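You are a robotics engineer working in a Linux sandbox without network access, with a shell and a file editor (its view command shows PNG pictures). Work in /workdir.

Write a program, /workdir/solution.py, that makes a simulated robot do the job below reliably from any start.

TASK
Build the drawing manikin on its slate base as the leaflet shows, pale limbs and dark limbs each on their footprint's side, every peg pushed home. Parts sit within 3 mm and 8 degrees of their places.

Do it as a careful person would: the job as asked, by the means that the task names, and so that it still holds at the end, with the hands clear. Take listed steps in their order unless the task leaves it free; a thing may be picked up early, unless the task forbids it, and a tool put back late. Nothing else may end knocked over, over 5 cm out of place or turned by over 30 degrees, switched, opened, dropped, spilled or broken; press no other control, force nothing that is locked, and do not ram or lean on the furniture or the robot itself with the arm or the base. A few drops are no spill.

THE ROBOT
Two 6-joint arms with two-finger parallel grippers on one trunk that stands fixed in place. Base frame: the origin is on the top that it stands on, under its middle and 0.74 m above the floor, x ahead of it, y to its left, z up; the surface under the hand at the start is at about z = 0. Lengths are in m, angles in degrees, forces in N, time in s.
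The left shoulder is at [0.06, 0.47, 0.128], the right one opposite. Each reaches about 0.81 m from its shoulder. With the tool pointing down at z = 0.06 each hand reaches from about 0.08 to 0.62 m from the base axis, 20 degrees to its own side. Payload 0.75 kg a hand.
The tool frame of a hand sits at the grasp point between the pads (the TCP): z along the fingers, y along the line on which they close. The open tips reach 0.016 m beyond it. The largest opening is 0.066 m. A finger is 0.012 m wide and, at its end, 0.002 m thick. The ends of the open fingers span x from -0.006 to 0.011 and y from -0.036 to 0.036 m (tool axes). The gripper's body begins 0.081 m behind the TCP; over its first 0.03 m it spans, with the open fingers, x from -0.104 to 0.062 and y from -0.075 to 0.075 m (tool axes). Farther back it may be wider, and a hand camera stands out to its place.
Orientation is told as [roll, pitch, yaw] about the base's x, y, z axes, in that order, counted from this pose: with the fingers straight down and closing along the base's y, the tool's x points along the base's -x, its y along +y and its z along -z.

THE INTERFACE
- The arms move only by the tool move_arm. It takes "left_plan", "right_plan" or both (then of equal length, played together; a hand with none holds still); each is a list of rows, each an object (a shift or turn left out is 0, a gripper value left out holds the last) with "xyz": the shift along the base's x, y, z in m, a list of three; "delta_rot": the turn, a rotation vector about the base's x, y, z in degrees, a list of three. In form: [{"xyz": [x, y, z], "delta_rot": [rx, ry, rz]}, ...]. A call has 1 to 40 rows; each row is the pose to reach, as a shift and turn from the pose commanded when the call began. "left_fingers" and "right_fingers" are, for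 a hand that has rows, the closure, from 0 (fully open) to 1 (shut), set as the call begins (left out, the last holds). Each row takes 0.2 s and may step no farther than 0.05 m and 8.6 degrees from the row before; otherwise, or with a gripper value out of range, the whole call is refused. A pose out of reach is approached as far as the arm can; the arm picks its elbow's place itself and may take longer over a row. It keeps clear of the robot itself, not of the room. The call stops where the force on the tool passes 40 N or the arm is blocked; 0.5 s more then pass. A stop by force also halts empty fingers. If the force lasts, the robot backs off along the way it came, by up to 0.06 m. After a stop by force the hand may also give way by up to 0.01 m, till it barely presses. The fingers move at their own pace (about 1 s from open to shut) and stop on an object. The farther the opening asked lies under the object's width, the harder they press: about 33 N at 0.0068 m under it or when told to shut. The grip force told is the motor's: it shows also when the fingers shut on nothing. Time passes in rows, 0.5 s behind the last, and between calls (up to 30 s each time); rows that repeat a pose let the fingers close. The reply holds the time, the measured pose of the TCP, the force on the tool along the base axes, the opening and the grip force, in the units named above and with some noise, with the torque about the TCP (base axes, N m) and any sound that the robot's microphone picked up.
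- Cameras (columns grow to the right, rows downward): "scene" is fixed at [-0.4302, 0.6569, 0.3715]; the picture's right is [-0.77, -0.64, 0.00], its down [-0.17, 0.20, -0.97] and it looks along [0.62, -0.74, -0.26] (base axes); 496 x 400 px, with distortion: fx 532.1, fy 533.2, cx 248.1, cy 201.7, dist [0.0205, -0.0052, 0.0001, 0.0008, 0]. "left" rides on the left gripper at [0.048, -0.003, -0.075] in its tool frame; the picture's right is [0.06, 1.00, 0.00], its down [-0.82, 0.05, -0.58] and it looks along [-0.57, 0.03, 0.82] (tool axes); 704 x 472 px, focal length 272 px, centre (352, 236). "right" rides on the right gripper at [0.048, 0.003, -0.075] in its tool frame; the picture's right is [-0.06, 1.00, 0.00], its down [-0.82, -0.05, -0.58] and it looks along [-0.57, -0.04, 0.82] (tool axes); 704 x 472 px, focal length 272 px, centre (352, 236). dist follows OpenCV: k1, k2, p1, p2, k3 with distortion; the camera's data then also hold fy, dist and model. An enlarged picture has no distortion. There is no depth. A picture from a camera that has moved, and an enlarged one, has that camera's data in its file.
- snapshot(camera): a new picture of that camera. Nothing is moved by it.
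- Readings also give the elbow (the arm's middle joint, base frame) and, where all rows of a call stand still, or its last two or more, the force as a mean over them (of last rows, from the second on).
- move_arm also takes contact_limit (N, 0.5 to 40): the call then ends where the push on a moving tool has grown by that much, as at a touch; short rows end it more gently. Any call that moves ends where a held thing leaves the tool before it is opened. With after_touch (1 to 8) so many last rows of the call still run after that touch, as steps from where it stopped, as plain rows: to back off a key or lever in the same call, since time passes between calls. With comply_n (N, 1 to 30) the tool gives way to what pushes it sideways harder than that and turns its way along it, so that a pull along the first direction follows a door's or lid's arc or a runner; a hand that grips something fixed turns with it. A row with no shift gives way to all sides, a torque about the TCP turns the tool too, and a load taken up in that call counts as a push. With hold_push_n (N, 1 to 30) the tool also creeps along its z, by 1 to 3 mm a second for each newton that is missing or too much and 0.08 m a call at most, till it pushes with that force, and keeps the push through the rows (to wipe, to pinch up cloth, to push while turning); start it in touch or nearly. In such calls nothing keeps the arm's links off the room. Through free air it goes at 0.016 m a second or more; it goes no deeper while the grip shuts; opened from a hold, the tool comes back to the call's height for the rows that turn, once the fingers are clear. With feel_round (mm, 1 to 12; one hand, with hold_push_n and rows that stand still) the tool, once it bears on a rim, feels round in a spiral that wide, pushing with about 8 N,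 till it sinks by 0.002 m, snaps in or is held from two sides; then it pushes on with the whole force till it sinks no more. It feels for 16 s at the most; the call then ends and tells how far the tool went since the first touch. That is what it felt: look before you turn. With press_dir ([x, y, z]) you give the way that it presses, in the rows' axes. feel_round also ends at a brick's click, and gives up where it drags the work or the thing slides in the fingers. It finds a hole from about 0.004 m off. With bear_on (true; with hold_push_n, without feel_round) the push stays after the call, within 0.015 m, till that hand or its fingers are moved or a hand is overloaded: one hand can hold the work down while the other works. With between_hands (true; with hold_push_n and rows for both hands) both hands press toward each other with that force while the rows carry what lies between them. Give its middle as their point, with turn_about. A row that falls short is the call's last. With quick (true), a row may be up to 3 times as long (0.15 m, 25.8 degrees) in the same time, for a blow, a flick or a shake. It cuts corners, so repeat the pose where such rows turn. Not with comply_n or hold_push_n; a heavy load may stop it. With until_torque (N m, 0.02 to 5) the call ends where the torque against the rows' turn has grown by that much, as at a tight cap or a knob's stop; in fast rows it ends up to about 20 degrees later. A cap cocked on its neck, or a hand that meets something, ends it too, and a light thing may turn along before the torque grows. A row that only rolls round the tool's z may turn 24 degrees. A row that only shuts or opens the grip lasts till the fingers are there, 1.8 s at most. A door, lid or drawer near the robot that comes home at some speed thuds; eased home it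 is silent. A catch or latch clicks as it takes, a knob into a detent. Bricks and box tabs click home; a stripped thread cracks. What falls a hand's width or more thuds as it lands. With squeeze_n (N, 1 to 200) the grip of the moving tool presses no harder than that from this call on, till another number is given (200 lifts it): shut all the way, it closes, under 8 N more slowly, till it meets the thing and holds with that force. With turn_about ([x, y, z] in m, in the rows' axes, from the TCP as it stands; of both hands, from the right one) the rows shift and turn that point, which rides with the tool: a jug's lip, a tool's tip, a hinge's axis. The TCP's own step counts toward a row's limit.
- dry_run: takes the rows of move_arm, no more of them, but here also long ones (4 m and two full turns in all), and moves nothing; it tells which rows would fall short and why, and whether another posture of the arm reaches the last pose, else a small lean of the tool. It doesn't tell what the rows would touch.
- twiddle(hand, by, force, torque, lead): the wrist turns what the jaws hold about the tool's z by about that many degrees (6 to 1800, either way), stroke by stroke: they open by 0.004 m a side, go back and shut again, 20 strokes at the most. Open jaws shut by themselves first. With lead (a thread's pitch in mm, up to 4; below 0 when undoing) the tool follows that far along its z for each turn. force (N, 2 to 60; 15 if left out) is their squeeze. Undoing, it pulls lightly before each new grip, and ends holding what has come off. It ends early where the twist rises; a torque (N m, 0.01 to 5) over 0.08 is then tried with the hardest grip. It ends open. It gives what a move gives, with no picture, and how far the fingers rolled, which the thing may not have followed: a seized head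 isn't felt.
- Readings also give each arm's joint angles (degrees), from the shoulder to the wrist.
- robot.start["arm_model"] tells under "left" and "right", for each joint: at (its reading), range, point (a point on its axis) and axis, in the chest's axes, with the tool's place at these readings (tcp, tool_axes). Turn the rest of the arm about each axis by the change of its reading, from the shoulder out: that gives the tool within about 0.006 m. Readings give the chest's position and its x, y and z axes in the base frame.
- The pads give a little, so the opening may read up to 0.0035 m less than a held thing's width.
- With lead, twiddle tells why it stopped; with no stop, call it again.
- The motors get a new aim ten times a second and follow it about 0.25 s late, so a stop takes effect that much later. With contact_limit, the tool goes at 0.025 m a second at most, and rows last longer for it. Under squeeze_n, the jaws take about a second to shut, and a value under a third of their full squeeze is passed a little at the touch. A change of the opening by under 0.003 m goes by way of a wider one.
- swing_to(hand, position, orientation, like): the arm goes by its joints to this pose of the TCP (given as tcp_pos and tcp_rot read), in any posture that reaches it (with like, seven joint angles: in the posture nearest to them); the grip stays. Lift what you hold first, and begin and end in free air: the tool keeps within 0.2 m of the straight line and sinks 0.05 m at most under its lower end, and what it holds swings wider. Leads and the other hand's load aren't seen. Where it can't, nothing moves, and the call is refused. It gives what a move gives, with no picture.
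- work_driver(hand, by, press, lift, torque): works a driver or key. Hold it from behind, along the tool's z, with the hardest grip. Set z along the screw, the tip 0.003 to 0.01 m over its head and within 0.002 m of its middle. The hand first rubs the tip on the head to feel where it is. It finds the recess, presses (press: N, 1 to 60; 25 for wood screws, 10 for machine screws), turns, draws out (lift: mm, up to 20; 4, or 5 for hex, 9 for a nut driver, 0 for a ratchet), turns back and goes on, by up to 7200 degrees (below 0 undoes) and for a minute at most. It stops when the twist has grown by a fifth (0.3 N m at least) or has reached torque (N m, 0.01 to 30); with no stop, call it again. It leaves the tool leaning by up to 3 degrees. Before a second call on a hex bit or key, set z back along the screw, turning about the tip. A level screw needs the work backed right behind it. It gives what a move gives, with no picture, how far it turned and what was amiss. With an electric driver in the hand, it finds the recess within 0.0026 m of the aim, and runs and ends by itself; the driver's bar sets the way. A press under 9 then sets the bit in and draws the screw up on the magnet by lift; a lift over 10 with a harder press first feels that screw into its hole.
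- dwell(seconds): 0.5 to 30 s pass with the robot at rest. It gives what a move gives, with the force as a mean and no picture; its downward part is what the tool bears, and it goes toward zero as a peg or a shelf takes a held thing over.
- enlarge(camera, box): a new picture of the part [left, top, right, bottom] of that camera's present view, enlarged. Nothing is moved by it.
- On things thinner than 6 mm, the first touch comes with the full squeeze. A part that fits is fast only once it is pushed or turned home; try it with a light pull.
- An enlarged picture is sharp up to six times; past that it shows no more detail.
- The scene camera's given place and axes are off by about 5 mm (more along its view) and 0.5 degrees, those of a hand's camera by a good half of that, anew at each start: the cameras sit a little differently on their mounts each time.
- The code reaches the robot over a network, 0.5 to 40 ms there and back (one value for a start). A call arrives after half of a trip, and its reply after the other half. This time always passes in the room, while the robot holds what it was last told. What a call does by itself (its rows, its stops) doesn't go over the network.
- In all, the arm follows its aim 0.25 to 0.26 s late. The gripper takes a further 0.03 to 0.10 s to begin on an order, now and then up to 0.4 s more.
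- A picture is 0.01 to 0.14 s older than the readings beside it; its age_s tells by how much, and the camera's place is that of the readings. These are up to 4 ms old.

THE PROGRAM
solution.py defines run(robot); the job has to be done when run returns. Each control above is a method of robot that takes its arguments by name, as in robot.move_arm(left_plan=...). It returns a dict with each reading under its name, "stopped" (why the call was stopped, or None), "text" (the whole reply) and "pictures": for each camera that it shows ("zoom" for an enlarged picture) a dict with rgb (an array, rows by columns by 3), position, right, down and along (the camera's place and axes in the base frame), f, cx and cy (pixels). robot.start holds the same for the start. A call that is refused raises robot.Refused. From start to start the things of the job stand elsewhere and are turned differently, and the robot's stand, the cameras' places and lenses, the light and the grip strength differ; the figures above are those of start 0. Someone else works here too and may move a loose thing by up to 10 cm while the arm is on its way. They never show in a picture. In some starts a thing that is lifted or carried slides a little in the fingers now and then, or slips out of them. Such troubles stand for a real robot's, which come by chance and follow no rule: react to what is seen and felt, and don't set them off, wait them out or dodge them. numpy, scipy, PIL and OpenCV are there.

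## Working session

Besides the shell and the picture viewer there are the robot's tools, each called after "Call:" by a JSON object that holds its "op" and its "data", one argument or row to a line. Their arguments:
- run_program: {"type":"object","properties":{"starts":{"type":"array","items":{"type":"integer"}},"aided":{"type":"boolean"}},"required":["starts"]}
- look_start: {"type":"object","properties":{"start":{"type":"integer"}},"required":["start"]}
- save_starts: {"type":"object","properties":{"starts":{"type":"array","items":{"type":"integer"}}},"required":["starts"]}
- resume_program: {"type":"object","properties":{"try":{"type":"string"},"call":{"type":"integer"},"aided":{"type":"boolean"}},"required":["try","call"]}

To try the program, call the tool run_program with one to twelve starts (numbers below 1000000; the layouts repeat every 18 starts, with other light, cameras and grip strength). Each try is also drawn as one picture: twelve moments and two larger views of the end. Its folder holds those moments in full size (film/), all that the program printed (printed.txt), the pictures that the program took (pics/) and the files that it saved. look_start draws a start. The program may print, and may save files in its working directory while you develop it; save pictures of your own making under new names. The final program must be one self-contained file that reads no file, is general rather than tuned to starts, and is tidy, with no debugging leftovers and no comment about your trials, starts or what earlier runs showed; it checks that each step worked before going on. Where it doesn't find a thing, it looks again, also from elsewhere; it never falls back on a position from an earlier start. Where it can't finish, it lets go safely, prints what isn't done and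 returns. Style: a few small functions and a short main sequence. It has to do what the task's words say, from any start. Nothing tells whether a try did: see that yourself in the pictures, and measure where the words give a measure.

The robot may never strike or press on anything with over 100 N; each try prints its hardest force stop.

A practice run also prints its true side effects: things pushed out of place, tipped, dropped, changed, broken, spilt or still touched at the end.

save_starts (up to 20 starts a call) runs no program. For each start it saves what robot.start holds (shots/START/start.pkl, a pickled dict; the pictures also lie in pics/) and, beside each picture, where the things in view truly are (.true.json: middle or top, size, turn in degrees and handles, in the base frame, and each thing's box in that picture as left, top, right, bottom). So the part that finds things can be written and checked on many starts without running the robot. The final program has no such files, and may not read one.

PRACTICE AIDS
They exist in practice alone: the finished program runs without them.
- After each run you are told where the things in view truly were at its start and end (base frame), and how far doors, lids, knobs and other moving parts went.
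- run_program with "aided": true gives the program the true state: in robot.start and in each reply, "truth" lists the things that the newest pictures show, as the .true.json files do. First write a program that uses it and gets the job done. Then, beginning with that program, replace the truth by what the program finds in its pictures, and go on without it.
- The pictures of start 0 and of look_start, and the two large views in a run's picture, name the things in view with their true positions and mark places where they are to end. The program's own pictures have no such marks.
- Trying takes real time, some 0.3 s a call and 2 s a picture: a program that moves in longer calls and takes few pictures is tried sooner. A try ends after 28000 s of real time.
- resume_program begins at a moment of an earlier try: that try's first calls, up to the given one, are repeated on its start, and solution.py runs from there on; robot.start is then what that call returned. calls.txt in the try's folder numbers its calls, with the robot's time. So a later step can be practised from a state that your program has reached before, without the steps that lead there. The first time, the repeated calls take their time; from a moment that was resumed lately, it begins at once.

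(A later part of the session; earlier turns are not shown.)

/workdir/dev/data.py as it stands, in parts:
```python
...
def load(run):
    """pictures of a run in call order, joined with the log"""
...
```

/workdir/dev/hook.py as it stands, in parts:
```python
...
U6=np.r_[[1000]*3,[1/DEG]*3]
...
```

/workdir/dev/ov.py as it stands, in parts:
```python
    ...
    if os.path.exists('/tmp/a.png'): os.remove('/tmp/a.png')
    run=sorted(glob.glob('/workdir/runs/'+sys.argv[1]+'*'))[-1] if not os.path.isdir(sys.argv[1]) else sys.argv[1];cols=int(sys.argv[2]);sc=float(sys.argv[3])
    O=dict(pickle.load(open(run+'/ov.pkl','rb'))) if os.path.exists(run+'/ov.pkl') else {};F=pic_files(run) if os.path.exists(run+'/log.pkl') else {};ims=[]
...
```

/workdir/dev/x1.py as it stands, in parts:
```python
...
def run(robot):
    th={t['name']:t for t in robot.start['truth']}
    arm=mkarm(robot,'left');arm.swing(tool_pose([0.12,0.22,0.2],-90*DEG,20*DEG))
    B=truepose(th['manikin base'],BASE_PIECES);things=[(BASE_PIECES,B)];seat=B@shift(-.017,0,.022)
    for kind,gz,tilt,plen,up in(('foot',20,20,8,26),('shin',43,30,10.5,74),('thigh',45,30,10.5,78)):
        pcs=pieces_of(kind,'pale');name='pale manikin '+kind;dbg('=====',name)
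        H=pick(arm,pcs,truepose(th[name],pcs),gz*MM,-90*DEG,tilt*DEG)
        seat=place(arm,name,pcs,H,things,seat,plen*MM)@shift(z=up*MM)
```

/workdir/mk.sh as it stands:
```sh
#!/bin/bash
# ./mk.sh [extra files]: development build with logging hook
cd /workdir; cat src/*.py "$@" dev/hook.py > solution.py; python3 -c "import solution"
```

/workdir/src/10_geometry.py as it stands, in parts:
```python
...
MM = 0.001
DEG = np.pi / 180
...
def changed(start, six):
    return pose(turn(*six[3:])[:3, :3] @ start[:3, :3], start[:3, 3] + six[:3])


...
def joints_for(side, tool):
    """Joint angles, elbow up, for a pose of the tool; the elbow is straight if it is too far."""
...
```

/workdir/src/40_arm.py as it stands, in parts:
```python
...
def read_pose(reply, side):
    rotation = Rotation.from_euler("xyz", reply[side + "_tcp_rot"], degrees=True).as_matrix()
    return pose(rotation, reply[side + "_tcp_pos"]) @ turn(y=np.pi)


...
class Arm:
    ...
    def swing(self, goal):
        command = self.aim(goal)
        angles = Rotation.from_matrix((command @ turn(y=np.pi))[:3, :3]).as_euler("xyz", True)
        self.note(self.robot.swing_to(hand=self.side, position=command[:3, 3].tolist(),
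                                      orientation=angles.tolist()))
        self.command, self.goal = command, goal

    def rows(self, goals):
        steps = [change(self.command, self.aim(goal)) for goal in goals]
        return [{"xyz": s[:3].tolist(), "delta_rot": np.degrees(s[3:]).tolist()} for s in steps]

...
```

View /workdir/start0/pics/000_scene.png

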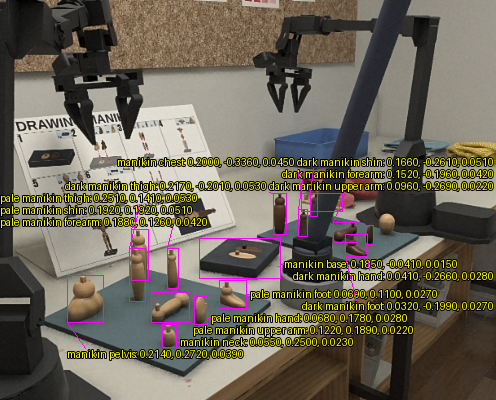

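```bash
cd /workdir && cat runs/010_start9/dbg.txt | head -30; ls runs/010_start9 runs/010_start9/pics runs/010_start9/film; python3 -c "
import pickle
s=pickle.load(open('shots/9/start.pkl','rb'))
print(s.keys())
L=pickle.load(open('runs/010_start9/log.pkl','rb'))
for t in L['start']['truth']: print({k:t[k] for k in t if k not in ('box',)})
"
```

```text
[1] ===== pale manikin foot
[3] locate [ 5.08  1.86  0.85 -0.16 -0.07  0.35] 0.90
[5] locate [ 0.31 -0.43 -0.49  0.18  0.18  0.13] 0.87
[6] grasp err [ 0.15 -0.91  1.48 -0.32 -0.02 -0.1 ]
[7] grasp err [ 0.25 -1.21  1.39 -0.42  0.09  0.26]
[8] grasp err [ 0.28 -1.21  1.29 -0.42  0.18  0.33]
[9] width 31.00 33.20
[13] Traceback (most recent call last):
  File "solution.py", line 594, in run
    try: _run(_Proxy(robot))
         ~~~~^^^^^^^^^^^^^^^
  File "solution.py", line 557, in run
    seat=place(arm,name,pcs,H,things,seat,plen*MM)@shift(z=up*MM)
         ~~~~~^^^^^^^^^^^^^^^^^^^^^^^^^^^^^^^^^^^^
  File "solution.py", line 539, in place
    H,G=both(arm,pcs,H,things,seat);things[:]=[(p,G@T) for p,T in things];seat=G@seat
        ~~~~^^^^^^^^^^^^^^^^^^^^^^^
  File "solution.py", line 524, in both
    sd=np.array([1.5,1,1.5,2,3,2, 3,3,3,.4,.4,1])/U6;x=np.zeros(12)
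       ~~~~~~~~~~~~~~~~~~~~~~~~~~~~~~~~~~~~~~~~~~^~~
ValueError: operands could not be broadcast together with shapes (12,) (6,) 

[13] real 16.36 cpu 0.83
runs/010_start9:
calls.txt
dbg.txt
film
film.png
log.pkl
ov.pkl
pics
printed.txt
solution.py

runs/010_start9/film:
00_0s.png
01_0s.png
02_6s.png
03_6s.png
04_6s.png
05_6s.png
06_12s.png
07_12s.png
08_12s.png
09_12s.png
10_16s.png
11_16s.png

runs/010_start9/pics:
000_left.json
000_left.png
000_right.json
000_right.png
000_scene.json
000_scene.png
003_zoom.json
003_zoom.png
006_zoom.json
006_zoom.png
015_zoom.json
015_zoom.png
dict_keys(['stopped', 'text', 't', 'left_tcp_pos', 'left_tcp_rot', 'left_contact_force', 'left_wrist_torque', 'left_width', 'left_grip_force', 'left_joint angles', 'left_elbow', 'right_tcp_pos', 'right_tcp_rot', 'right_contact_force', 'right_wrist_torque', 'right_width', 'right_grip_force', 'right_joint angles', 'right_elbow', 'chest position', 'chest axes', 'pictures', 'arm_model'])
{'name': 'manikin base', 'centre': [0.154, 0.066, 0.015], 'size': [0.13, 0.11, 0.03], 'yaw': -99.0, 'tilt': 0, 'foot_top_z': [0.0, 0.03]}
{'name': 'pale manikin upper arm', 'centre': [0.116, 0.267, 0.022], 'size': [0.075, 0.024, 0.026], 'yaw': 90.0, 'tilt': 0, 'foot_top_z': [0.009, 0.035]}
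{'name': 'pale manikin forearm', 'centre': [0.171, 0.193, 0.042], 'size': [0.018, 0.018, 0.066], 'yaw': -90.0, 'tilt': 0, 'foot_top_z': [0.009, 0.076]}
{'name': 'pale manikin hand', 'centre': [0.061, 0.265, 0.028], 'size': [0.028, 0.013, 0.038], 'yaw': -90.0, 'tilt': 0, 'foot_top_z': [0.009, 0.047]}
{'name': 'dark manikin upper arm', 'centre': [0.107, -0.186, 0.022], 'size': [0.075, 0.024, 0.026], 'yaw': -93.0, 'tilt': 0, 'foot_top_z': [0.009, 0.035]}
{'name': 'dark manikin forearm', 'centre': [0.166, -0.116, 0.042], 'size': [0.018, 0.018, 0.066], 'yaw': -93.0, 'tilt': 0, 'foot_top_z': [0.009, 0.076]}
{'name': 'dark manikin hand', 'centre': [0.052, -0.181, 0.028], 'size': [0.028, 0.013, 0.038], 'yaw': 87.0, 'tilt': 0, 'foot_top_z': [0.009, 0.047]}
{'name': 'manikin pelvis', 'centre': [0.221, 0.333, 0.039], 'size': [0.059, 0.036, 0.061], 'yaw': -90.0, 'tilt': 0, 'foot_top_z': [0.009, 0.07]}
{'name': 'pale manikin foot', 'centre': [0.051, 0.198, 0.027], 'size': [0.02, 0.047, 0.036], 'yaw': -90.0, 'tilt': 0, 'foot_top_z': [0.009, 0.046]}
{'name': 'pale manikin shin', 'centre': [0.186, 0.258, 0.051], 'size': [0.022, 0.022, 0.084], 'yaw': -90.0, 'tilt': 0, 'foot_top_z': [0.009, 0.094]}
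{'name': 'pale manikin thigh', 'centre': [0.236, 0.198, 0.053], 'size': [0.028, 0.028, 0.088], 'yaw': -90.0, 'tilt': 0, 'foot_top_z': [0.009, 0.098]}
{'name': 'dark manikin foot', 'centre': [0.045, -0.114, 0.027], 'size': [0.02, 0.047, 0.036], 'yaw': -93.0, 'tilt': 0, 'foot_top_z': [0.009, 0.046]}
{'name': 'dark manikin shin', 'centre': [0.177, -0.181, 0.051], 'size': [0.022, 0.022, 0.084], 'yaw': -93.0, 'tilt': 0, 'foot_top_z': [0.009, 0.094]}
{'name': 'dark manikin thigh', 'centre': [0.23, -0.124, 0.053], 'size': [0.028, 0.028, 0.088], 'yaw': -93.0, 'tilt': 0, 'foot_top_z': [0.009, 0.098]}
{'name': 'manikin chest', 'centre': [0.208, -0.258, 0.045], 'size': [0.106, 0.038, 0.072], 'yaw': -3.0, 'tilt': 0, 'foot_top_z': [0.009, 0.082]}
{'name': 'manikin neck', 'centre': [0.061, 0.338, 0.023], 'size': [0.018, 0.018, 0.028], 'yaw': -90.0, 'tilt': 0, 'foot_top_z': [0.009, 0.038]}
```

```bash
cd /workdir && python3 - <<'E'
s=open('dev/x1.py').read()
s=s.replace("sd=np.array([1.5,1,1.5,2,3,2, 3,3,3,.4,.4,1])/U6;","sd=np.array([1.5,1,1.5,2,3,2, 3,3,3,.4,.4,1])/np.tile(U6,2);")
s=s.replace("for kind,gz,tilt,plen,up in(('foot',20,20,8,26),('shin',43,30,10.5,74),('thigh',45,30,10.5,78)):","for kind,gz,tilt,plen,up,dp in(('foot',20,10,8,26,12),('shin',43,30,10.5,74,6),('thigh',45,30,10.5,78,6)):")
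s=s.replace("-90*DEG,tilt*DEG)\n        seat","-90*DEG,tilt*DEG,dp*MM)\n        seat")
open('dev/x1.py','w').write(s)
E
./mk.sh dev/x1.py
```

```text
(no output)
```

Call:
{"op": "run_program", "data": {
  "starts": [9],
  "aided": true
}}

```text
start 9: the program ran to its end; ended at 15 s after 11 calls; force stops 0; side effects: doll pale foot is still touched; picture: runs/011_start9/film.png
truly, at the start (base frame, m): manikin base middle [0.154, 0.066, 0.015], turned -99.0 degrees; pale manikin upper arm middle [0.116, 0.267, 0.022], turned 90.0 degrees; pale manikin forearm middle [0.171, 0.193, 0.042], turned -90.0 degrees; pale manikin hand middle [0.061, 0.265, 0.028], turned -90.0 degrees; dark manikin upper arm middle [0.107, -0.186, 0.022], turned -93.0 degrees; dark manikin forearm middle [0.166, -0.116, 0.042], turned -93.0 degrees; dark manikin hand middle [0.052, -0.181, 0.028], turned 87.0 degrees; manikin pelvis middle [0.221, 0.333, 0.039], turned -90.0 degrees; pale manikin foot middle [0.051, 0.198, 0.027], turned -90.0 degrees; pale manikin shin middle [0.186, 0.258, 0.051], turned -90.0 degrees; pale manikin thigh middle [0.236, 0.198, 0.053], turned -90.0 degrees; dark manikin foot middle [0.045, -0.114, 0.027], turned -93.0 degrees; dark manikin shin middle [0.177, -0.181, 0.051], turned -93.0 degrees; dark manikin thigh middle [0.23, -0.124, 0.053], turned -93.0 degrees; manikin chest middle [0.208, -0.258, 0.045], turned -3.0 degrees; manikin neck middle [0.061, 0.338, 0.023], turned -90.0 degrees
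truly, at the end (base frame, m): manikin base middle [0.154, 0.066, 0.015], turned -99.0 degrees; pale manikin upper arm middle [0.116, 0.267, 0.022], turned 90.0 degrees; pale manikin forearm middle [0.171, 0.193, 0.042], turned -90.0 degrees; pale manikin hand middle [0.061, 0.265, 0.028], turned -90.0 degrees; dark manikin upper arm middle [0.107, -0.186, 0.022], turned -93.0 degrees; dark manikin forearm middle [0.166, -0.116, 0.042], turned -93.0 degrees; dark manikin hand middle [0.052, -0.181, 0.028], turned 87.0 degrees; manikin pelvis middle [0.221, 0.333, 0.039], turned -90.0 degrees; pale manikin foot middle [0.144, 0.085, 0.058], turned -99.0 degrees; pale manikin shin middle [0.186, 0.258, 0.051], turned -90.0 degrees; pale manikin thigh middle [0.236, 0.198, 0.053], turned -90.0 degrees; dark manikin foot middle [0.045, -0.114, 0.027], turned -93.0 degrees; dark manikin shin middle [0.177, -0.181, 0.051], turned -93.0 degrees; dark manikin thigh middle [0.23, -0.124, 0.053], turned -93.0 degrees; manikin chest middle [0.208, -0.258, 0.045], turned -3.0 degrees; manikin neck middle [0.061, 0.338, 0.023], turned -90.0 degrees
    ~~~~^^^^^^^^^^^^^^^
  File "solution.py", line 557, in run
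    seat=place(arm,name,pcs,H,things,seat,plen*MM)@shift(z=up*MM)
         ~~~~~^^^^^^^^^^^^^^^^^^^^^^^^^^^^^^^^^^^^
  File "solution.py", line 539, in place
    H,G=both(arm,pcs,H,things,seat);things[:]=[(p,G@T) for p,T in things];seat=G@seat
        ~~~~^^^^^^^^^^^^^^^^^^^^^^^
  File "solution.py", line 527, in both
    x=fit(scene,sd,x);dbg('both',x*U6,support(scene(x),[0]),support(scene(x),range(1,len(things)+1)))
                                 ~^~~
ValueError: operands could not be broadcast together with shapes (12,) (6,)
```

```bash
cd /workdir && cat $(ls -d runs/* | tail -1)/dbg.txt
```

```text
[1] ===== pale manikin foot
[3] locate [ 4.92  2.04  1.71 -0.09 -0.13  0.34] 0.91
[5] locate [ 0.19 -0.36 -0.49 -0.11 -0.02  0.05] 0.87
[6] grasp err [ 0.23  0.29  0.21 -0.22 -0.06 -0.19]
[7] width 15.20 32.70
[11] Traceback (most recent call last):
  File "solution.py", line 594, in run
    try: _run(_Proxy(robot))
         ~~~~^^^^^^^^^^^^^^^
  File "solution.py", line 557, in run
    seat=place(arm,name,pcs,H,things,seat,plen*MM)@shift(z=up*MM)
         ~~~~~^^^^^^^^^^^^^^^^^^^^^^^^^^^^^^^^^^^^
  File "solution.py", line 539, in place
    H,G=both(arm,pcs,H,things,seat);things[:]=[(p,G@T) for p,T in things];seat=G@seat
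        ~~~~^^^^^^^^^^^^^^^^^^^^^^^
  File "solution.py", line 527, in both
    x=fit(scene,sd,x);dbg('both',x*U6,support(scene(x),[0]),support(scene(x),range(1,len(things)+1)))
                                 ~^~~
ValueError: operands could not be broadcast together with shapes (12,) (6,) 

[11] real 13.97 cpu 1.42
```

```bash
cd /workdir && sed -i "s/dbg('both',x\*U6/dbg('both',x*np.tile(U6,2)/" dev/x1.py && ./mk.sh dev/x1.py
```

```text
(no output)
```

Call:
{"op": "run_program", "data": {
  "starts": [9],
  "aided": true
}}

```text
start 9: the program ran to its end; ended at 109 s after 107 calls; force stops 0; side effects: none; picture: runs/012_start9/film.png
truly, at the start (base frame, m): manikin base middle [0.154, 0.066, 0.015], turned -99.0 degrees; pale manikin upper arm middle [0.116, 0.267, 0.022], turned 90.0 degrees; pale manikin forearm middle [0.171, 0.193, 0.042], turned -90.0 degrees; pale manikin hand middle [0.061, 0.265, 0.028], turned -90.0 degrees; dark manikin upper arm middle [0.107, -0.186, 0.022], turned -93.0 degrees; dark manikin forearm middle [0.166, -0.116, 0.042], turned -93.0 degrees; dark manikin hand middle [0.052, -0.181, 0.028], turned 87.0 degrees; manikin pelvis middle [0.221, 0.333, 0.039], turned -90.0 degrees; pale manikin foot middle [0.051, 0.198, 0.027], turned -90.0 degrees; pale manikin shin middle [0.186, 0.258, 0.051], turned -90.0 degrees; pale manikin thigh middle [0.236, 0.198, 0.053], turned -90.0 degrees; dark manikin foot middle [0.045, -0.114, 0.027], turned -93.0 degrees; dark manikin shin middle [0.177, -0.181, 0.051], turned -93.0 degrees; dark manikin thigh middle [0.23, -0.124, 0.053], turned -93.0 degrees; manikin chest middle [0.208, -0.258, 0.045], turned -3.0 degrees; manikin neck middle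 [0.061, 0.338, 0.023], turned -90.0 degrees
truly, at the end (base frame, m): manikin base middle [0.154, 0.066, 0.015], turned -99.0 degrees; pale manikin upper arm middle [0.111, 0.27, 0.022], turned 90.0 degrees; pale manikin forearm middle [0.167, 0.197, 0.042], turned -89.0 degrees; pale manikin hand middle [0.056, 0.268, 0.028], turned -90.0 degrees; dark manikin upper arm middle [0.107, -0.186, 0.022], turned -93.0 degrees; dark manikin forearm middle [0.166, -0.116, 0.042], turned -93.0 degrees; dark manikin hand middle [0.052, -0.181, 0.028], turned 87.0 degrees; manikin pelvis middle [0.216, 0.337, 0.039], turned -90.0 degrees; pale manikin foot middle [0.147, 0.084, 0.04], turned -99.0 degrees; pale manikin shin middle [0.172, 0.029, 0.033], turned -83.0 degrees; pale manikin thigh middle [0.175, 0.146, 0.014], turned 85.0 degrees; dark manikin foot middle [0.045, -0.114, 0.027], turned -93.0 degrees; dark manikin shin middle [0.177, -0.181, 0.051], turned -93.0 degrees; dark manikin thigh middle [0.23, -0.124, 0.053], turned -93.0 degrees; manikin chest middle [0.208, -0.258, 0.045], turned -3.0 degrees; manikin neck middle [0.056, 0.341, 0.023], turned -90.0 degrees
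```

```bash
cd /workdir && cat $(ls -d runs/* | tail -1)/dbg.txt
```

```text
[1] ===== pale manikin foot
[3] locate [ 4.92  2.04  1.71 -0.09 -0.13  0.33] 0.91
[5] locate [ 0.15 -0.3  -0.52 -0.04 -0.01  0.08] 0.88
[6] grasp err [ 0.4   0.04  0.05 -0.22  0.03 -0.21]
[7] width 15.10 32.90
[11] both [ 0.2   0.58 -0.4  -0.19 -0.28 -0.06 -1.17  3.6   1.73 -0.11  0.18  0.21] 0.76 0.86
[11] rel [-1.98 -0.09 18.04 -0.36 -0.48 -0.26] [-0.3  0.2  4.4]
[13] both [ 0.05 -0.01 -0.07  0.   -0.05  0.05  0.05 -0.36  0.26 -0.01 -0.03 -0.09] 0.71 0.87
[13] rel [-0.26  0.86 13.92 -0.09 -0.06  0.12] [-0.8  1.   4.7]
[15] both [ 0.01 -0.   -0.01 -0.02  0.08 -0.1   0.07  0.36  0.25  0.05 -0.02  0.08] 0.69 0.89
[15] rel [ 0.06 -0.03 11.31 -0.1  -0.11  0.26] [-0.5 -0.5  5.1]
[16] down 7.00 [ 0.3  -0.34  7.52 -0.1  -0.12  0.27] [ 0.23 -0.61  4.77] 15.10
[17] down 5.00 [ 0.31 -0.34  7.02 -0.1  -0.12  0.28] [-0.73  2.26  8.52] 15.10
[18] down 3.00 [ 0.16  0.16  1.93 -0.08 -0.06 -0.32] [ 0.19 -0.91  4.53] 15.10
[19] down 1.00 [ 0.27  0.06  1.53 -0.07 -0.06 -0.32] [-0.03  0.24  7.21] 15.10
[20] NOTE move_arm {'heard': 'snap'}
[20] down -1.00 [-0.02  0.86  0.43 -0.07 -0.06 -0.32] [-0.46  1.89 10.68] 15.10
[21] down -3.00 [-0.02  0.86  0.43 -0.07 -0.06 -0.32] [-0.16  1.08 14.86] 15.10
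[22] down -5.00 [-0.    0.71  0.35 -0.37 -0.02 -0.31] [-0.84  4.53 19.73] 15.10
[23] down -7.00 [ 0.04  0.55  0.36 -0.48 -0.09 -0.29] [-1.51  7.57 23.47] 15.10
[24] down -9.00 [ 0.04  0.55  0.26 -0.48 -0.09 -0.19] [-1.71  8.75 26.08] 15.10
[25] both [-0.12  0.01  0.17  0.21  0.72 -0.45 -0.37 -0.12 -0.19 -0.    0.08  0.09] 0.53 0.88
[26] rel [-0.01  0.44  0.31  0.2   0.08  0.12] [('manikin base', [0.154, 0.066, 0.015], -99.0, 0, [0.0, 0.03]), ('pale manikin foot', [0.147, 0.084, 0.04], -99.0, 0, [0.022, 0.059])]
[31] [('manikin base', [0.154, 0.066, 0.015], -99.0, 0, [0.0, 0.03]), ('pale manikin foot', [0.147, 0.084, 0.04], -99.0, 0, [0.022, 0.059])]
[32] ===== pale manikin shin
[34] locate [ 2.85 -1.2  -0.35 -0.    0.22  0.09] 0.89
[36] locate [ 0.32  0.35  0.14  0.06  0.02 -0.26] 0.83
[37] grasp err [-0.89 -0.11  0.26 -0.18  0.01 -0.05]
[38] width 20.40 33.50
[42] both [-0.41 -1.38  0.11 -1.68  1.83  0.66  0.06 -0.72 -0.74 -0.3   0.04 -0.06] 0.82 0.86
[42] rel [-0.53  1.47 21.18  1.68 -2.01  0.01] [ 0.5 -0.2  4.6]
[44] both [ 0.02  0.02  0.01 -0.17 -0.07 -0.34 -0.08 -0.01 -0.05 -0.02  0.04 -0.03] 0.81 0.85
[44] rel [-0.56 -1.18 18.2  -0.3  -0.11  0.29] [-0.2 -1.4  3.1]
[46] both [ 0.09 -0.02 -0.11 -0.24 -0.09 -0.4   0.4   0.03  0.02  0.01 -0.12  0.07] 0.81 0.87
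[46] rel [-1.29  0.7  13.57  0.12  0.17  0.61] [1.2 0.  4.4]
[48] both [-0.01 -0.01 -0.14 -0.06  0.04 -0.15 -0.13 -0.18 -0.11 -0.04  0.07 -0.11] 0.80 0.87
[48] rel [-1.13  1.07 11.46  0.38 -0.09  0.09] [-1.1  1.5  3.7]
[50] both [ 0.07  0.    0.03 -0.27 -0.13 -0.42 -0.02  0.14  0.05  0.04 -0.03  0.05] 0.80 0.87
[50] rel [-0.8   0.59 10.33  0.12 -0.04  0.16] [-0.7  1.4  2.7]
[52] both [-0.05 -0.01  0.02 -0.01  0.08 -0.03  0.03  0.26 -0.05  0.   -0.01 -0.01] 0.80 0.87
[52] rel [-0.05  0.78 10.29  0.21 -0.06  0.3 ] [-2.2  2.   0.2]
[54] down 9.50 [-0.07 -0.51 11.59 -0.33  0.19  0.11] [-0.03 -0.17  2.5 ] 20.40
[55] down 7.50 [ 0.62 -1.36 11.4  -0.54  0.14  0.17] [0.54 0.11 4.71] 20.40
[56] down 5.50 [ 0.41 -1.89 10.6  -0.74  0.08  0.13] [0.09 0.31 6.66] 20.40
[57] down 3.50 [ 0.63 -3.56 10.23 -1.12  0.15  0.44] [-0.13  0.78  8.41] 20.40
[58] down 1.50 [ 0.81 -4.21 10.14 -1.32  0.09  0.5 ] [ 1.26 -1.4   9.97] 20.40
[59] down -0.50 [ 1.06 -5.13 10.16 -1.64 -0.03  0.41] [ 0.32 -0.92 11.14] 20.40
[60] down -2.50 [ 1.81 -6.22  9.55 -1.91  0.    0.23] [-0.86  0.85 11.71] 20.30
[61] down -4.50 [ 2.18 -6.59  9.47 -2.02 -0.06  0.38] [-0.03  0.16 13.15] 20.30
[62] down -6.50 [ 2.87 -8.6   8.89 -2.32 -0.1   0.34] [ 0.08 -0.37 14.76] 20.20
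[63] down -8.50 [ 3.25 -9.54  8.71 -2.53 -0.15  0.6 ] [ 0.37 -1.84 16.21] 20.20
[64] down -10.50 [  3.43 -10.18   8.62  -2.73  -0.2    0.56] [ 1.08 -2.88 17.43] 20.20
[65] both [ 0.33 -0.17  0.73  1.65  4.73 -1.39 -0.01 -0.14  0.58 -0.    0.03 -0.01] 0.60 0.84
[66] rel [ 2.28 -6.04  7.22  2.29  1.03  0.71] [('manikin base', [0.154, 0.066, 0.015], -99.0, 0, [0.0, 0.03]), ('pale manikin shin', [0.16, 0.074, 0.1], -100.0, 6, [0.056, 0.143])]
[71] [('manikin base', [0.154, 0.066, 0.015], -99.0, 0, [0.0, 0.03]), ('pale manikin shin', [0.172, 0.029, 0.033], -83.0, 84, [0.018, 0.049])]
[72] ===== pale manikin thigh
[74] locate [ 0.62  1.92  0.96 -0.11  0.17  0.63] 0.89
[76] locate [ 0.31 -0.39 -0.09  0.16  0.01 -0.61] 0.90
[77] grasp err [ 0.38  0.2  -0.45 -0.04 -0.22 -0.1 ]
[78] width 25.60 33.20
[82] both [ 0.24  0.05 -0.34 -0.8  -0.59 -1.2  -0.28 -0.29 -0.47 -0.21 -0.16 -0.19] 0.88 0.37
[82] rel [-2.17 -1.73 18.58 -0.28 -0.1   0.93] [-0.4  0.2  4. ]
[84] both [ 0.03  0.01  0.02 -0.08 -0.05 -0.12 -0.06  0.44  0.15 -0.21 -0.12 -0.09] 0.87 0.36
[84] rel [-0.2  -1.58 17.2  -0.39 -0.18  0.49] [-1.1  0.   2.3]
[86] both [-0.11  0.06 -0.48  0.27  0.17  0.12 -0.2   0.64 -0.22 -0.1   0.13 -0.05] 0.87 0.39
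[86] rel [-1.29  0.26 14.23  0.21  0.02 -0.23] [-0.4  0.3  1.2]
[88] both [ 0.09 -0.03  0.27  0.04 -0.15  0.25  0.04 -0.61  0.02  0.14  0.01  0.2 ] 0.87 0.39
[88] rel [-0.15  0.41 12.19  0.18  0.25 -0.74] [-0.2 -0.1  3.3]
[89] down 9.50 [ 0.23  0.8   9.47  0.3   0.32 -0.58] [ 0.48 -0.95  4.14] 25.50
[90] down 7.50 [ 0.25  0.5   7.38  0.3   0.32 -0.37] [ 0.56 -0.81  4.27] 25.50
[91] down 5.50 [ 0.31  1.12  5.97  0.32  0.4  -0.31] [ 0.72 -1.24  4.75] 25.50
[92] down 3.50 [ 0.26  1.35  3.86  0.23  0.41 -0.3 ] [ 0.32 -0.29  4.9 ] 25.50
[93] down 1.50 [ 0.65  0.74  2.17  0.22  0.32 -0.25] [ 0.4  -0.41  5.  ] 25.50
[94] down -0.50 [ 0.68  1.24  0.76  0.22  0.32 -0.15] [ 0.49 -0.63  4.77] 25.50
[95] down -2.50 [ 0.47  0.96 -2.15  0.24  0.4  -0.28] [ 0.28 -0.55  4.6 ] 25.50
[96] down -4.50 [ 0.51  1.37 -4.26  0.24  0.39 -0.17] [ 0.74 -0.92  4.74] 25.50
[97] down -6.50 [ 0.34  1.47 -5.96  0.25  0.39 -0.17] [ 0.37 -0.28  4.65] 25.50
[98] down -8.50 [ 0.38  1.78 -7.47  0.25  0.38 -0.16] [ 0.26 -0.28  5.13] 25.50
[99] down -10.50 [ 0.53  1.49 -9.87  0.26  0.37 -0.25] [ 0.41 -0.61  4.61] 25.50
[100] both [-0.3  -0.01  0.02  0.04  0.6  -0.04  0.4   0.26  0.28  0.01  0.03 -0.1 ] 0.76 0.40
[101] rel [  0.33   2.17 -10.02   0.83   0.33  -0.15] [('manikin base', [0.154, 0.066, 0.015], -99.0, 0, [0.0, 0.03]), ('pale manikin thigh', [0.159, 0.084, 0.156], -100.0, 1, [0.111, 0.2])]
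[106] [('manikin base', [0.154, 0.066, 0.015], -99.0, 0, [0.0, 0.03]), ('pale manikin thigh', [0.175, 0.146, 0.014], 85.0, 85, [-0.006, 0.033])]
[107] real 111.50 cpu 9.33
```

```bash
cd /workdir && python3 dev/ov.py 012 3 0.66 15 25 p31 52 65 88
```

```text
(no output)
```

View /tmp/a.png

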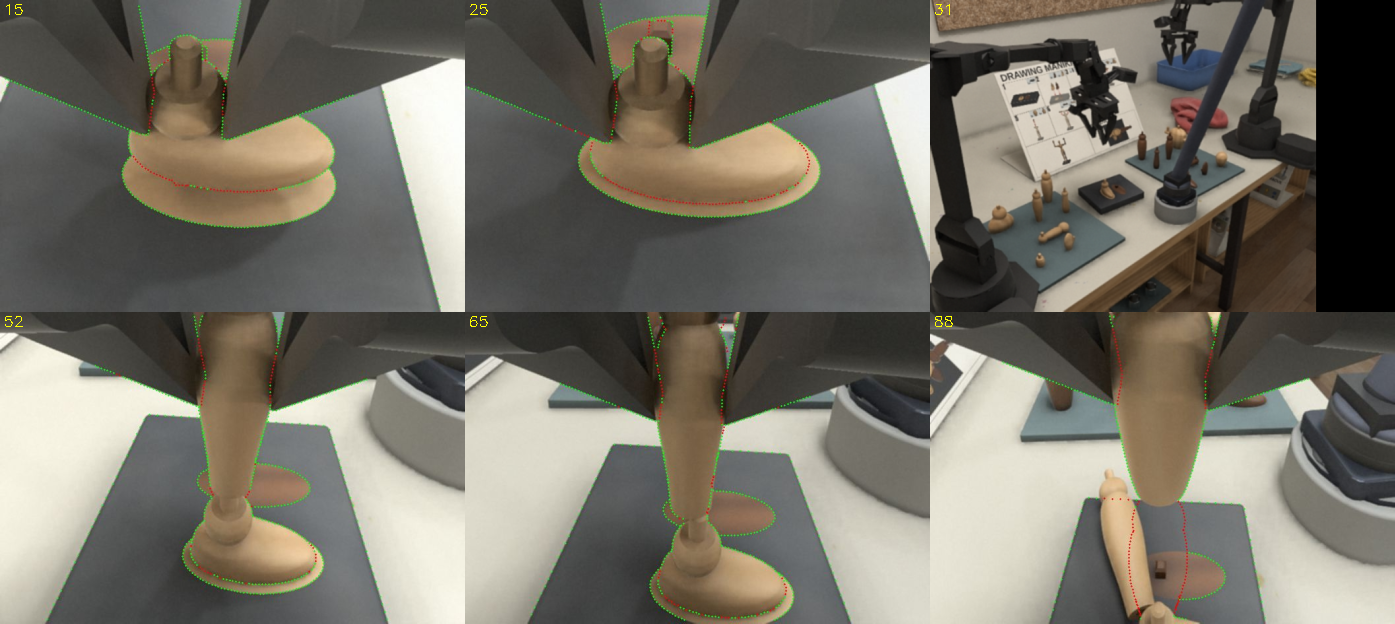

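```bash
cd /workdir && python3 -c "
import pickle
L=pickle.load(open('runs/012_start9/log.pkl','rb'))['log']
last={}
for i,l in enumerate(L):
    for t in l['reply'].get('truth',[]) or []:
        k=t['name'];v=(t['centre'],t['yaw'],t['tilt'])
        if k in('pale manikin forearm','manikin pelvis','pale manikin hand','pale manikin upper arm') and last.get(k)!=v: print(i+1,l['name'],l['reply'].get('t'),k,v)
        last[k]=v
print(L[19]['reply']['text'])
print(L[19]['reply'].keys())
"; python3 dev/ov.py 012 3 0.66 p34 p36 p74 p76 p32 p107
```

```text
1 swing_to 2.0 pale manikin upper arm ([0.116, 0.267, 0.022], 90.0, 0)
1 swing_to 2.0 pale manikin forearm ([0.171, 0.193, 0.042], -90.0, 0)
1 swing_to 2.0 pale manikin hand ([0.061, 0.265, 0.028], -90.0, 0)
1 swing_to 2.0 manikin pelvis ([0.221, 0.333, 0.039], -90.0, 0)
39 move_arm 43.5 pale manikin upper arm ([0.113, 0.268, 0.022], 90.0, 0)
39 move_arm 43.5 pale manikin forearm ([0.169, 0.195, 0.042], -90.0, 0)
39 move_arm 43.5 pale manikin hand ([0.058, 0.266, 0.028], -90.0, 0)
39 move_arm 43.5 manikin pelvis ([0.218, 0.335, 0.039], -90.0, 0)
79 move_arm 82.7 pale manikin upper arm ([0.111, 0.27, 0.022], 90.0, 0)
79 move_arm 82.7 pale manikin forearm ([0.167, 0.197, 0.042], -89.0, 0)
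79 move_arm 82.7 pale manikin hand ([0.056, 0.268, 0.028], -90.0, 0)
79 move_arm 82.7 manikin pelvis ([0.216, 0.337, 0.039], -90.0, 0)
t: 23.2
left_tcp_pos: [0.1627, 0.0892, 0.0528]
left_tcp_rot: [-0.6, -7.5, -100.7]
left_contact_force: [0.5, -0.1, 13.3]
left_mean force: [-0.46, 1.89, 10.68]
left_wrist_torque: [0.36, -0.01, -0.07]
left_width: 0.0151
left_grip_force: 33.3
left_joint angles: [72.9, 11.5, 0.0, 110.5, 5.1, 51.8, -30.8]
left_elbow: [0.0951, 0.3571, 0.4099]
right_tcp_pos: [0.3956, -0.4701, 0.2036]
right_tcp_rot: [-0.2, 0.9, 0.3]
right_contact_force: [-1.4, -0.3, -1.3]
right_mean force: [-1.53, 0.01, -0.57]
right_wrist_torque: [0.06, -0.11, 0.0]
right_width: 0.066
right_grip_force: 0.1
right_joint angles: [0.1, -3.7, 0.0, 99.0, -0.2, 85.6, -0.2]
right_elbow: [0.0999, -0.4702, 0.431]
left joints allow a turn about the tool's z of: [140.0, -200.0]
chest position: [0.0, -0.0, 0.1282]
chest axes: [[1.0, 0.0, 0.0001], [0.0, 1.0, 0.0], [-0.0001, 0.0, 1.0]]
heard: snap
dict_keys(['stopped', 'text', 't', 'left_tcp_pos', 'left_tcp_rot', 'left_contact_force', 'left_mean force', 'left_wrist_torque', 'left_width', 'left_grip_force', 'left_joint angles', 'left_elbow', 'right_tcp_pos', 'right_tcp_rot', 'right_contact_force', 'right_mean force', 'right_wrist_torque', 'right_width', 'right_grip_force', 'right_joint angles', 'right_elbow', "left joints allow a turn about the tool's z of", 'chest position', 'chest axes', 'heard', 'truth', 'pics'])
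```

View /tmp/a.png

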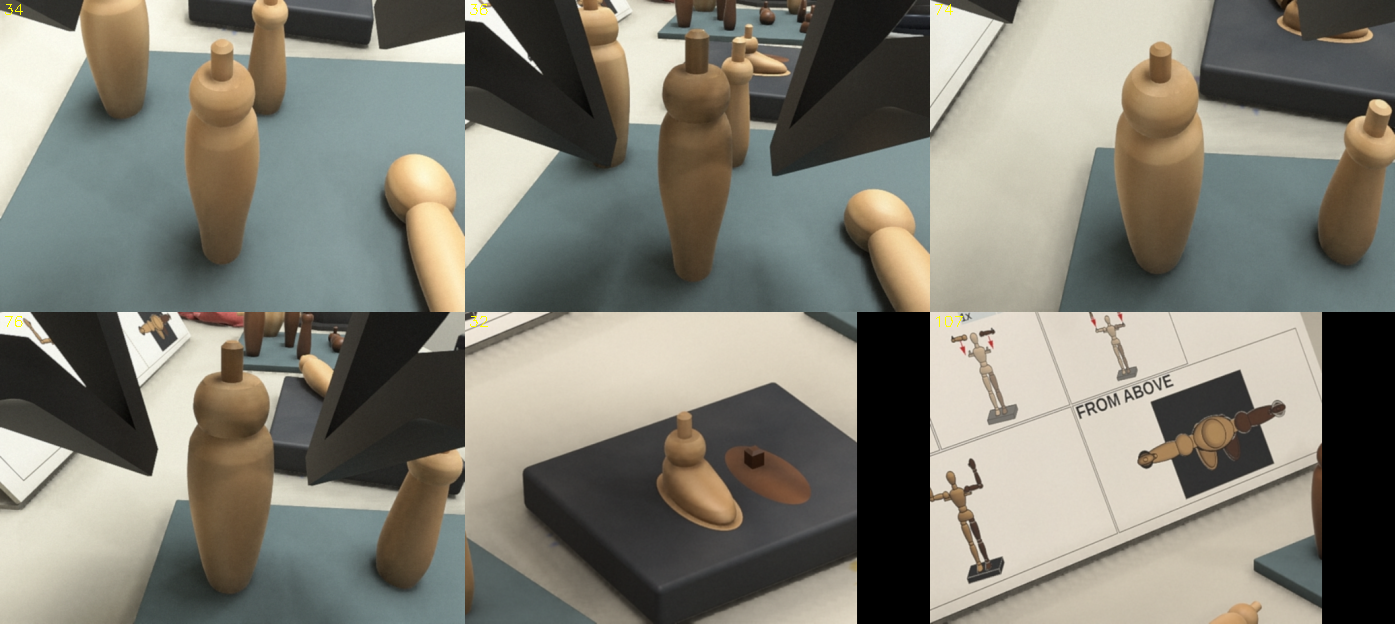

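```bash
cd /workdir
cat > dev/env.py <<'E'
import glob,pickle,sys,os,json
exec(''.join(open(f).read() for f in sorted(glob.glob('/workdir/src/*.py'))))
np.set_printoptions(precision=2,suppress=True,linewidth=200)
U6=np.r_[[1000]*3,[1/DEG]*3]
def rundir(p): return p if os.path.isdir(p) else sorted(glob.glob('/workdir/runs/'+p+'*'))[-1]
def load(p): return pickle.load(open(rundir(p)+'/log.pkl','rb'))
def track(p,side):
    """per call: (n, joint rows commanded, joints read, force, entry)"""
    D=load(p);cmd=read_pose(D['start'],side);out=[]
    for n,l in enumerate(D['log']):
        if 'reply' not in l: continue
        k=l['kw']
        if l['name']=='swing_to' and k['hand']==side: rows=[read_pose({side+'_tcp_pos':k['position'],side+'_tcp_rot':k['orientation']},side)]
        elif l['name']=='move_arm' and side+'_plan' in k: rows=[changed(cmd,np.r_[r['xyz'],np.radians(r['delta_rot'])]) for r in k[side+'_plan']]
        else: continue
        r=l['reply'];out.append((n+1,np.array([joints_for(side,c) for c in [cmd]+rows]),joints_for(side,read_pose(r,side)),np.array(r.get(side+'_mean force',r[side+'_contact_force'])),l));cmd=rows[-1]
    return out
E
cat > /tmp/t.py <<'E'
exec(open('/workdir/dev/env.py').read())
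T=track('012','left');prev=None
for n,c,q,f,l in T:
    if prev is not None and n<70: print(n,'moved',(q-prev)/DEG,'lead',(c[-1]-q)/DEG,f)
    prev=q
E
python3 /tmp/t.py
```

```text
2 moved [-18.02  12.29   6.36   6.66 -10.48 -19.82] lead [-0.08 -0.07 -0.06 -0.11 -0.27  0.26] [-0.2 -0.9  4.1]
4 moved [  0.83   7.56   5.68  -0.5  -13.45   1.59] lead [ 0.19 -0.24  0.26 -0.04 -0.61  0.35] [-0.7 -1.3  4.6]
6 moved [ 0.46  1.34  1.4  -0.12 -3.15  0.62] lead [ 0.04 -0.11  0.11  0.11 -0.36 -0.12] [-0.7 -0.8  5.3]
7 moved [ 0.05  0.1   0.04 -0.   -0.03  0.05] lead [-0.01 -0.2   0.07  0.11 -0.33 -0.17] [-0.34 -0.51  5.01]
8 moved [-0.02 -2.25 -1.07 -0.06  4.32 -0.15] lead [ 0.01 -0.88 -0.78  0.2   0.2  -0.07] [-0.5 -1.4 -8. ]
9 moved [  0.17  -8.95 -12.99  -0.07  21.94   0.1 ] lead [-0.16 -0.93 -0.95  0.36  0.42 -0.32] [-0.8 -1.8 -5.5]
10 moved [ 14.51  30.01 -16.45  -4.65 -13.18  26.8 ] lead [ 0.19 -0.3   0.25 -0.39 -0.59  0.37] [-0.3  0.2  4.4]
12 moved [ 0.42  0.52  0.1  -0.45 -0.19  0.33] lead [ 0.26 -0.15 -0.14 -0.35 -0.25  0.51] [-0.8  1.   4.7]
14 moved [ 0.01  0.34  0.06  0.03 -0.53 -0.08] lead [ 0.26 -0.02 -0.18 -0.46 -0.09  0.78] [-0.5 -0.5  5.1]
16 moved [ 0.02  0.42  0.24 -0.04 -0.65  0.09] lead [ 0.29 -0.11 -0.06 -0.5  -0.24  0.87] [ 0.23 -0.61  4.77]
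17 moved [ 0.    0.05  0.04 -0.01 -0.09  0.01] lead [ 0.29  0.04  0.07 -0.52 -0.51  0.91] [-0.73  2.26  8.52]
18 moved [ 0.08  0.47  0.46 -0.26 -0.82  0.9 ] lead [ 0.21 -0.23 -0.23 -0.29 -0.04  0.06] [ 0.19 -0.91  4.53]
19 moved [ 0.01  0.06  0.   -0.01 -0.06  0.02] lead [ 0.2  -0.09 -0.08 -0.32 -0.33  0.1 ] [-0.03  0.24  7.21]
20 moved [-0.01 -0.03  0.29 -0.02 -0.26  0.02] lead [ 0.21  0.14 -0.2  -0.33 -0.43  0.12] [-0.46  1.89 10.68]
21 moved [0. 0. 0. 0. 0. 0.] lead [ 0.21  0.34 -0.05 -0.36 -0.79  0.17] [-0.16  1.08 14.86]
22 moved [ 0.07 -0.12  0.23 -0.22 -0.36  0.22] lead [ 0.13  0.67 -0.13 -0.18 -0.78  0.01] [-0.84  4.53 19.73]
23 moved [-0.03 -0.06  0.09  0.05 -0.17 -0.05] lead [ 0.16  0.93 -0.07 -0.26 -0.96  0.11] [-1.51  7.57 23.47]
24 moved [-0.01  0.01  0.01  0.01 -0.03 -0.11] lead [ 0.17  1.13  0.06 -0.31 -1.29  0.27] [-1.71  8.75 26.08]
27 moved [ 0.08 -0.    0.04 -0.21 -0.06  0.31] lead [ 0.17 -0.18 -0.1  -0.14 -0.26  0.17] [-0.1 -1.3  8.4]
28 moved [-0.01 -0.    0.01  0.   -0.   -0.02] lead [ 0.18 -0.17 -0.1  -0.14 -0.26  0.18] [ 0.38 -0.97  1.21]
29 moved [ 0.92 -5.44 -2.74  0.17  9.63  0.16] lead [ 0.05 -1.35 -0.99  0.31  0.38 -0.42] [ 0.4 -1.6 -7.2]
30 moved [  0.03  -3.87 -11.06   1.01  14.84  -1.71] lead [ 0.01 -1.19 -1.12 -0.11  0.38 -0.21] [-0.5 -2.6 -5.5]
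33 moved [ 35.06 -35.93  48.51 -24.64 -20.62  39.17] lead [-0.23  0.14 -0.03 -0.33 -0.58 -0.15] [0.3 0.5 5.6]
35 moved [ -4.25  11.4    5.31  -8.01 -15.93   7.7 ] lead [-0.18 -0.08  0.18 -0.7  -0.29  0.65] [ 2.3 -0.4  5.3]
37 moved [ 0.15  1.46  1.42 -3.23 -1.9   4.32] lead [-0.12  0.11  0.02 -0.41 -0.28  0.44] [1.2 0.8 5.3]
38 moved [ 0.07  0.23  0.08 -0.31 -0.06  0.51] lead [-0.18 -0.12 -0.06 -0.1  -0.22 -0.07] [ 2.46 -1.14  3.4 ]
39 moved [ 0.03 -3.02 -1.28  4.06  4.   -5.18] lead [-0.21 -0.73 -1.    0.59  0.37 -0.88] [-0.1 -1.5 -7.3]
40 moved [ -0.15 -10.19 -14.38  10.85  21.31 -16.36] lead [-0.07 -0.41 -1.22  0.29  0.25 -0.73] [ 0.1 -1.9 -6.1]
41 moved [-27.1   31.65 -16.81   2.19 -21.42 -12.63] lead [-0.18 -0.37  0.1  -0.21 -0.42  0.09] [ 0.5 -0.2  4.6]
43 moved [ 1.6   0.39  1.05 -5.76 -0.97  5.65] lead [-0.01 -0.27  0.14 -0.28 -0.2   0.14] [-0.2 -1.4  3.1]
45 moved [ 0.08  0.44  0.39 -0.48 -0.23  0.59] lead [ 0.14 -0.19  0.05 -0.37 -0.21  0.63] [1.2 0.  4.4]
47 moved [ 0.01  0.36 -0.05  0.01  0.13  0.86] lead [ 0.35 -0.25  0.   -0.86 -0.32  0.96] [-1.1  1.5  3.7]
49 moved [ 0.21  0.2   0.05 -0.65 -0.08  1.11] lead [ 0.4  -0.41 -0.15 -0.77 -0.2   0.59] [-0.7  1.4  2.7]
51 moved [ 0.15  0.04 -0.03 -0.03  0.01  0.07] lead [ 0.42 -0.5  -0.42 -0.82  0.23  0.8 ] [-2.2  2.   0.2]
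53 moved [ 0.29 -0.06  0.02 -0.91  0.04  0.97] lead [ 0.25 -0.52 -0.66 -0.13  0.51  0.23] [-1.3  0.4 -1.4]
54 moved [-0.02  0.02 -0.03 -0.15 -0.01  0.19] lead [ 0.27 -0.24 -0.33 -0.38  0.01  0.56] [-0.03 -0.17  2.5 ]
55 moved [ 0.06  0.09  0.01 -0.26 -0.25  0.3 ] lead [ 0.22 -0.12 -0.15 -0.4  -0.08  0.61] [0.54 0.11 4.71]
56 moved [-0.04  0.06  0.18 -0.36 -0.37  0.41] lead [ 0.26  0.03 -0.13 -0.32 -0.05  0.55] [0.09 0.31 6.66]
57 moved [-0.02  0.12  0.1  -0.56 -0.55  0.25] lead [ 0.28  0.12 -0.04 -0.05  0.17  0.66] [-0.13  0.78  8.41]
58 moved [-0.01  0.01  0.08 -0.25 -0.28  0.23] lead [ 0.29  0.32  0.06 -0.1   0.11  0.8 ] [ 1.26 -1.4   9.97]
59 moved [ 0.01  0.01  0.1  -0.4  -0.33  0.54] lead [ 0.29  0.52  0.15 -0.    0.1   0.63] [ 0.32 -0.92 11.14]
60 moved [ 0.19  0.23 -0.02 -0.72 -0.14  0.99] lead [ 0.09  0.51  0.35  0.41 -0.1   0.02] [-0.86  0.85 11.71]
61 moved [-0.02 -0.    0.06 -0.05 -0.24 -0.03] lead [ 0.11  0.73  0.48  0.15 -0.19  0.44] [-0.03  0.16 13.15]
62 moved [ 0.03  0.3  -0.12 -0.53 -0.33  0.61] lead [ 0.08  0.65  0.77  0.36 -0.19  0.22] [ 0.08 -0.37 14.76]
63 moved [-0.05  0.05  0.07 -0.19 -0.4  -0.02] lead [ 0.13  0.83  0.88  0.23 -0.12  0.64] [ 0.37 -1.84 16.21]
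64 moved [ 0.02  0.04  0.06 -0.33 -0.21  0.4 ] lead [ 0.12  1.02  1.    0.22 -0.25  0.65] [ 1.08 -2.88 17.43]
67 moved [ 0.21  0.01 -0.05 -0.4   0.3   0.4 ] lead [ 0.21 -0.48 -0.31 -0.4  -0.16  0.37] [-2.2  1.  -1.1]
68 moved [ 0.06 -0.03  0.05 -0.02 -0.2   0.24] lead [ 0.15 -0.45 -0.35 -0.39  0.04  0.13] [ 1.9  -3.55  1.65]
69 moved [ 4.27 -8.84  0.08  3.92  9.69 -2.98] lead [-0.06 -0.89 -0.68  0.26  0.28 -0.42] [ 1.5 -5.6 -4.4]
```

```bash
cd /workdir && cat dev/data.py && sed -n '/class Log/,$p' dev/kin.py && cat dev/e4.py
```

```text
import pickle,glob,json,numpy as np,cv2,os
def load(run):
    """pictures of a run in call order, joined with the log"""
    L=pickle.load(open(run+'/log.pkl','rb'))
    files=[f for f in sorted(glob.glob(run+'/pics/*.png'),key=lambda f:int(os.path.basename(f).split('_')[0])) if not os.path.basename(f).startswith('000')]
    out=[];k=0;last=None;truth={}
    for l in L:
        r=l['reply']
        if 'left_tcp_pos' in r: last=r
        for t in r.get('truth',[]): truth[t['name']]=t
        if l['name'] in('snapshot','enlarge'):
            c=dict(list(r['pics'].values())[0]);c['file']=files[k];k+=1
            c['rgb']=cv2.imread(c['file'])[:,:,::-1].copy();c['cam']=l['kw']['camera'];c['what']=l.get('what');c['last']=last;c['kind']=l['name'];c['truth']=dict(truth);c['cmd']=l['cmd']
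            out.append(c)
    return out,truth
def add_head(t):
    if 'manikin head' in t or 'dark manikin forearm' not in t: return t
    f=t['dark manikin forearm'];a=np.radians(f['yaw']+90);d=np.array([[np.cos(a),-np.sin(a)],[np.sin(a),np.cos(a)]])@[-0.11,-0.145]
    t['manikin head']=dict(name='manikin head',centre=[f['centre'][0]+d[0],f['centre'][1]+d[1],0.031],size=[.032,.032,.044],yaw=f['yaw'],tilt=0,foot_top_z=[0.009,0.053]);return t
class Log:
    def __init__(s,robot): s.r=robot;s.log=[];s.start=robot.start;s.Refused=robot.Refused;s.cmd={};s.last=robot.start
    def call(s,name,**kw):
        t=time.time();r=getattr(s.r,name)(**kw)
        d={k:v for k,v in r.items() if k!='pictures'}
        d['pics']={k:{a:b for a,b in v.items() if a!='rgb'} for k,v in r.get('pictures',{}).items()} if name in('snapshot','enlarge') else list(r.get('pictures',{}).keys())
        if 'left_tcp_pos' in r: s.last=r
        s.log.append(dict(name=name,kw=kw,reply=d,real=time.time()-t,cmd={k:v.copy() for k,v in s.cmd.items()}));return r
    def swing(s,side,T):
        s.cmd[side]=T
        return s.call('swing_to',hand=side,position=[float(v) for v in T[:3,3]],orientation=[float(v) for v in rpy(T)])
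    def play(s,side,Ts,fingers=None,**kw):
        for i in range(0,len(Ts),40):
            part=Ts[i:i+40];a={side+'_plan':[row(s.cmd[side],T) for T in part]}
            if fingers is not None: a[side+'_fingers']=fingers
            s.cmd[side]=part[-1];r=s.call('move_arm',**a,**kw)
        return r
    def go(s,side,T,step=0.03,turn=6,hold=0,**kw): return s.play(side,line(s.cmd[side],T,step,turn)+[T]*hold,**kw)
    def save(s): pickle.dump(s.log,open('log.pkl','wb'))
def proj(c,P):
    d=np.atleast_2d(P)-np.array(c['position']);z=d@np.array(c['along'])
    return np.stack([c['cx']+c['f']*(d@np.array(c['right']))/z,c['cy']+c['f']*(d@np.array(c['down']))/z],1),z
def run(robot):
    L=Log(robot)
    th={t['name']:t for t in robot.start['truth']}
    c=robot.start['pictures']['scene']
    done=set()
    while set(th)-done:
        n=sorted(set(th)-done)[0];t=th[n];done.add(n)
        uv,z=proj(c,t['centre']);u,v=uv[0]
        h=max(max(t['size'])*c['f']/z[0]/2+6,c['rgb'].shape[0]/12)
        w=h*c['rgb'].shape[1]/c['rgb'].shape[0]
        if u-w<0 or v-h<0 or u+w>c['rgb'].shape[1] or v+h>c['rgb'].shape[0]: continue
        r=L.call('enlarge',camera='scene',box=[int(u-w),int(v-h),int(u+w),int(v+h)]);L.log[-1]['what']=n
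        th.update({t['name']:t for t in r['truth']})
    L.save()
```

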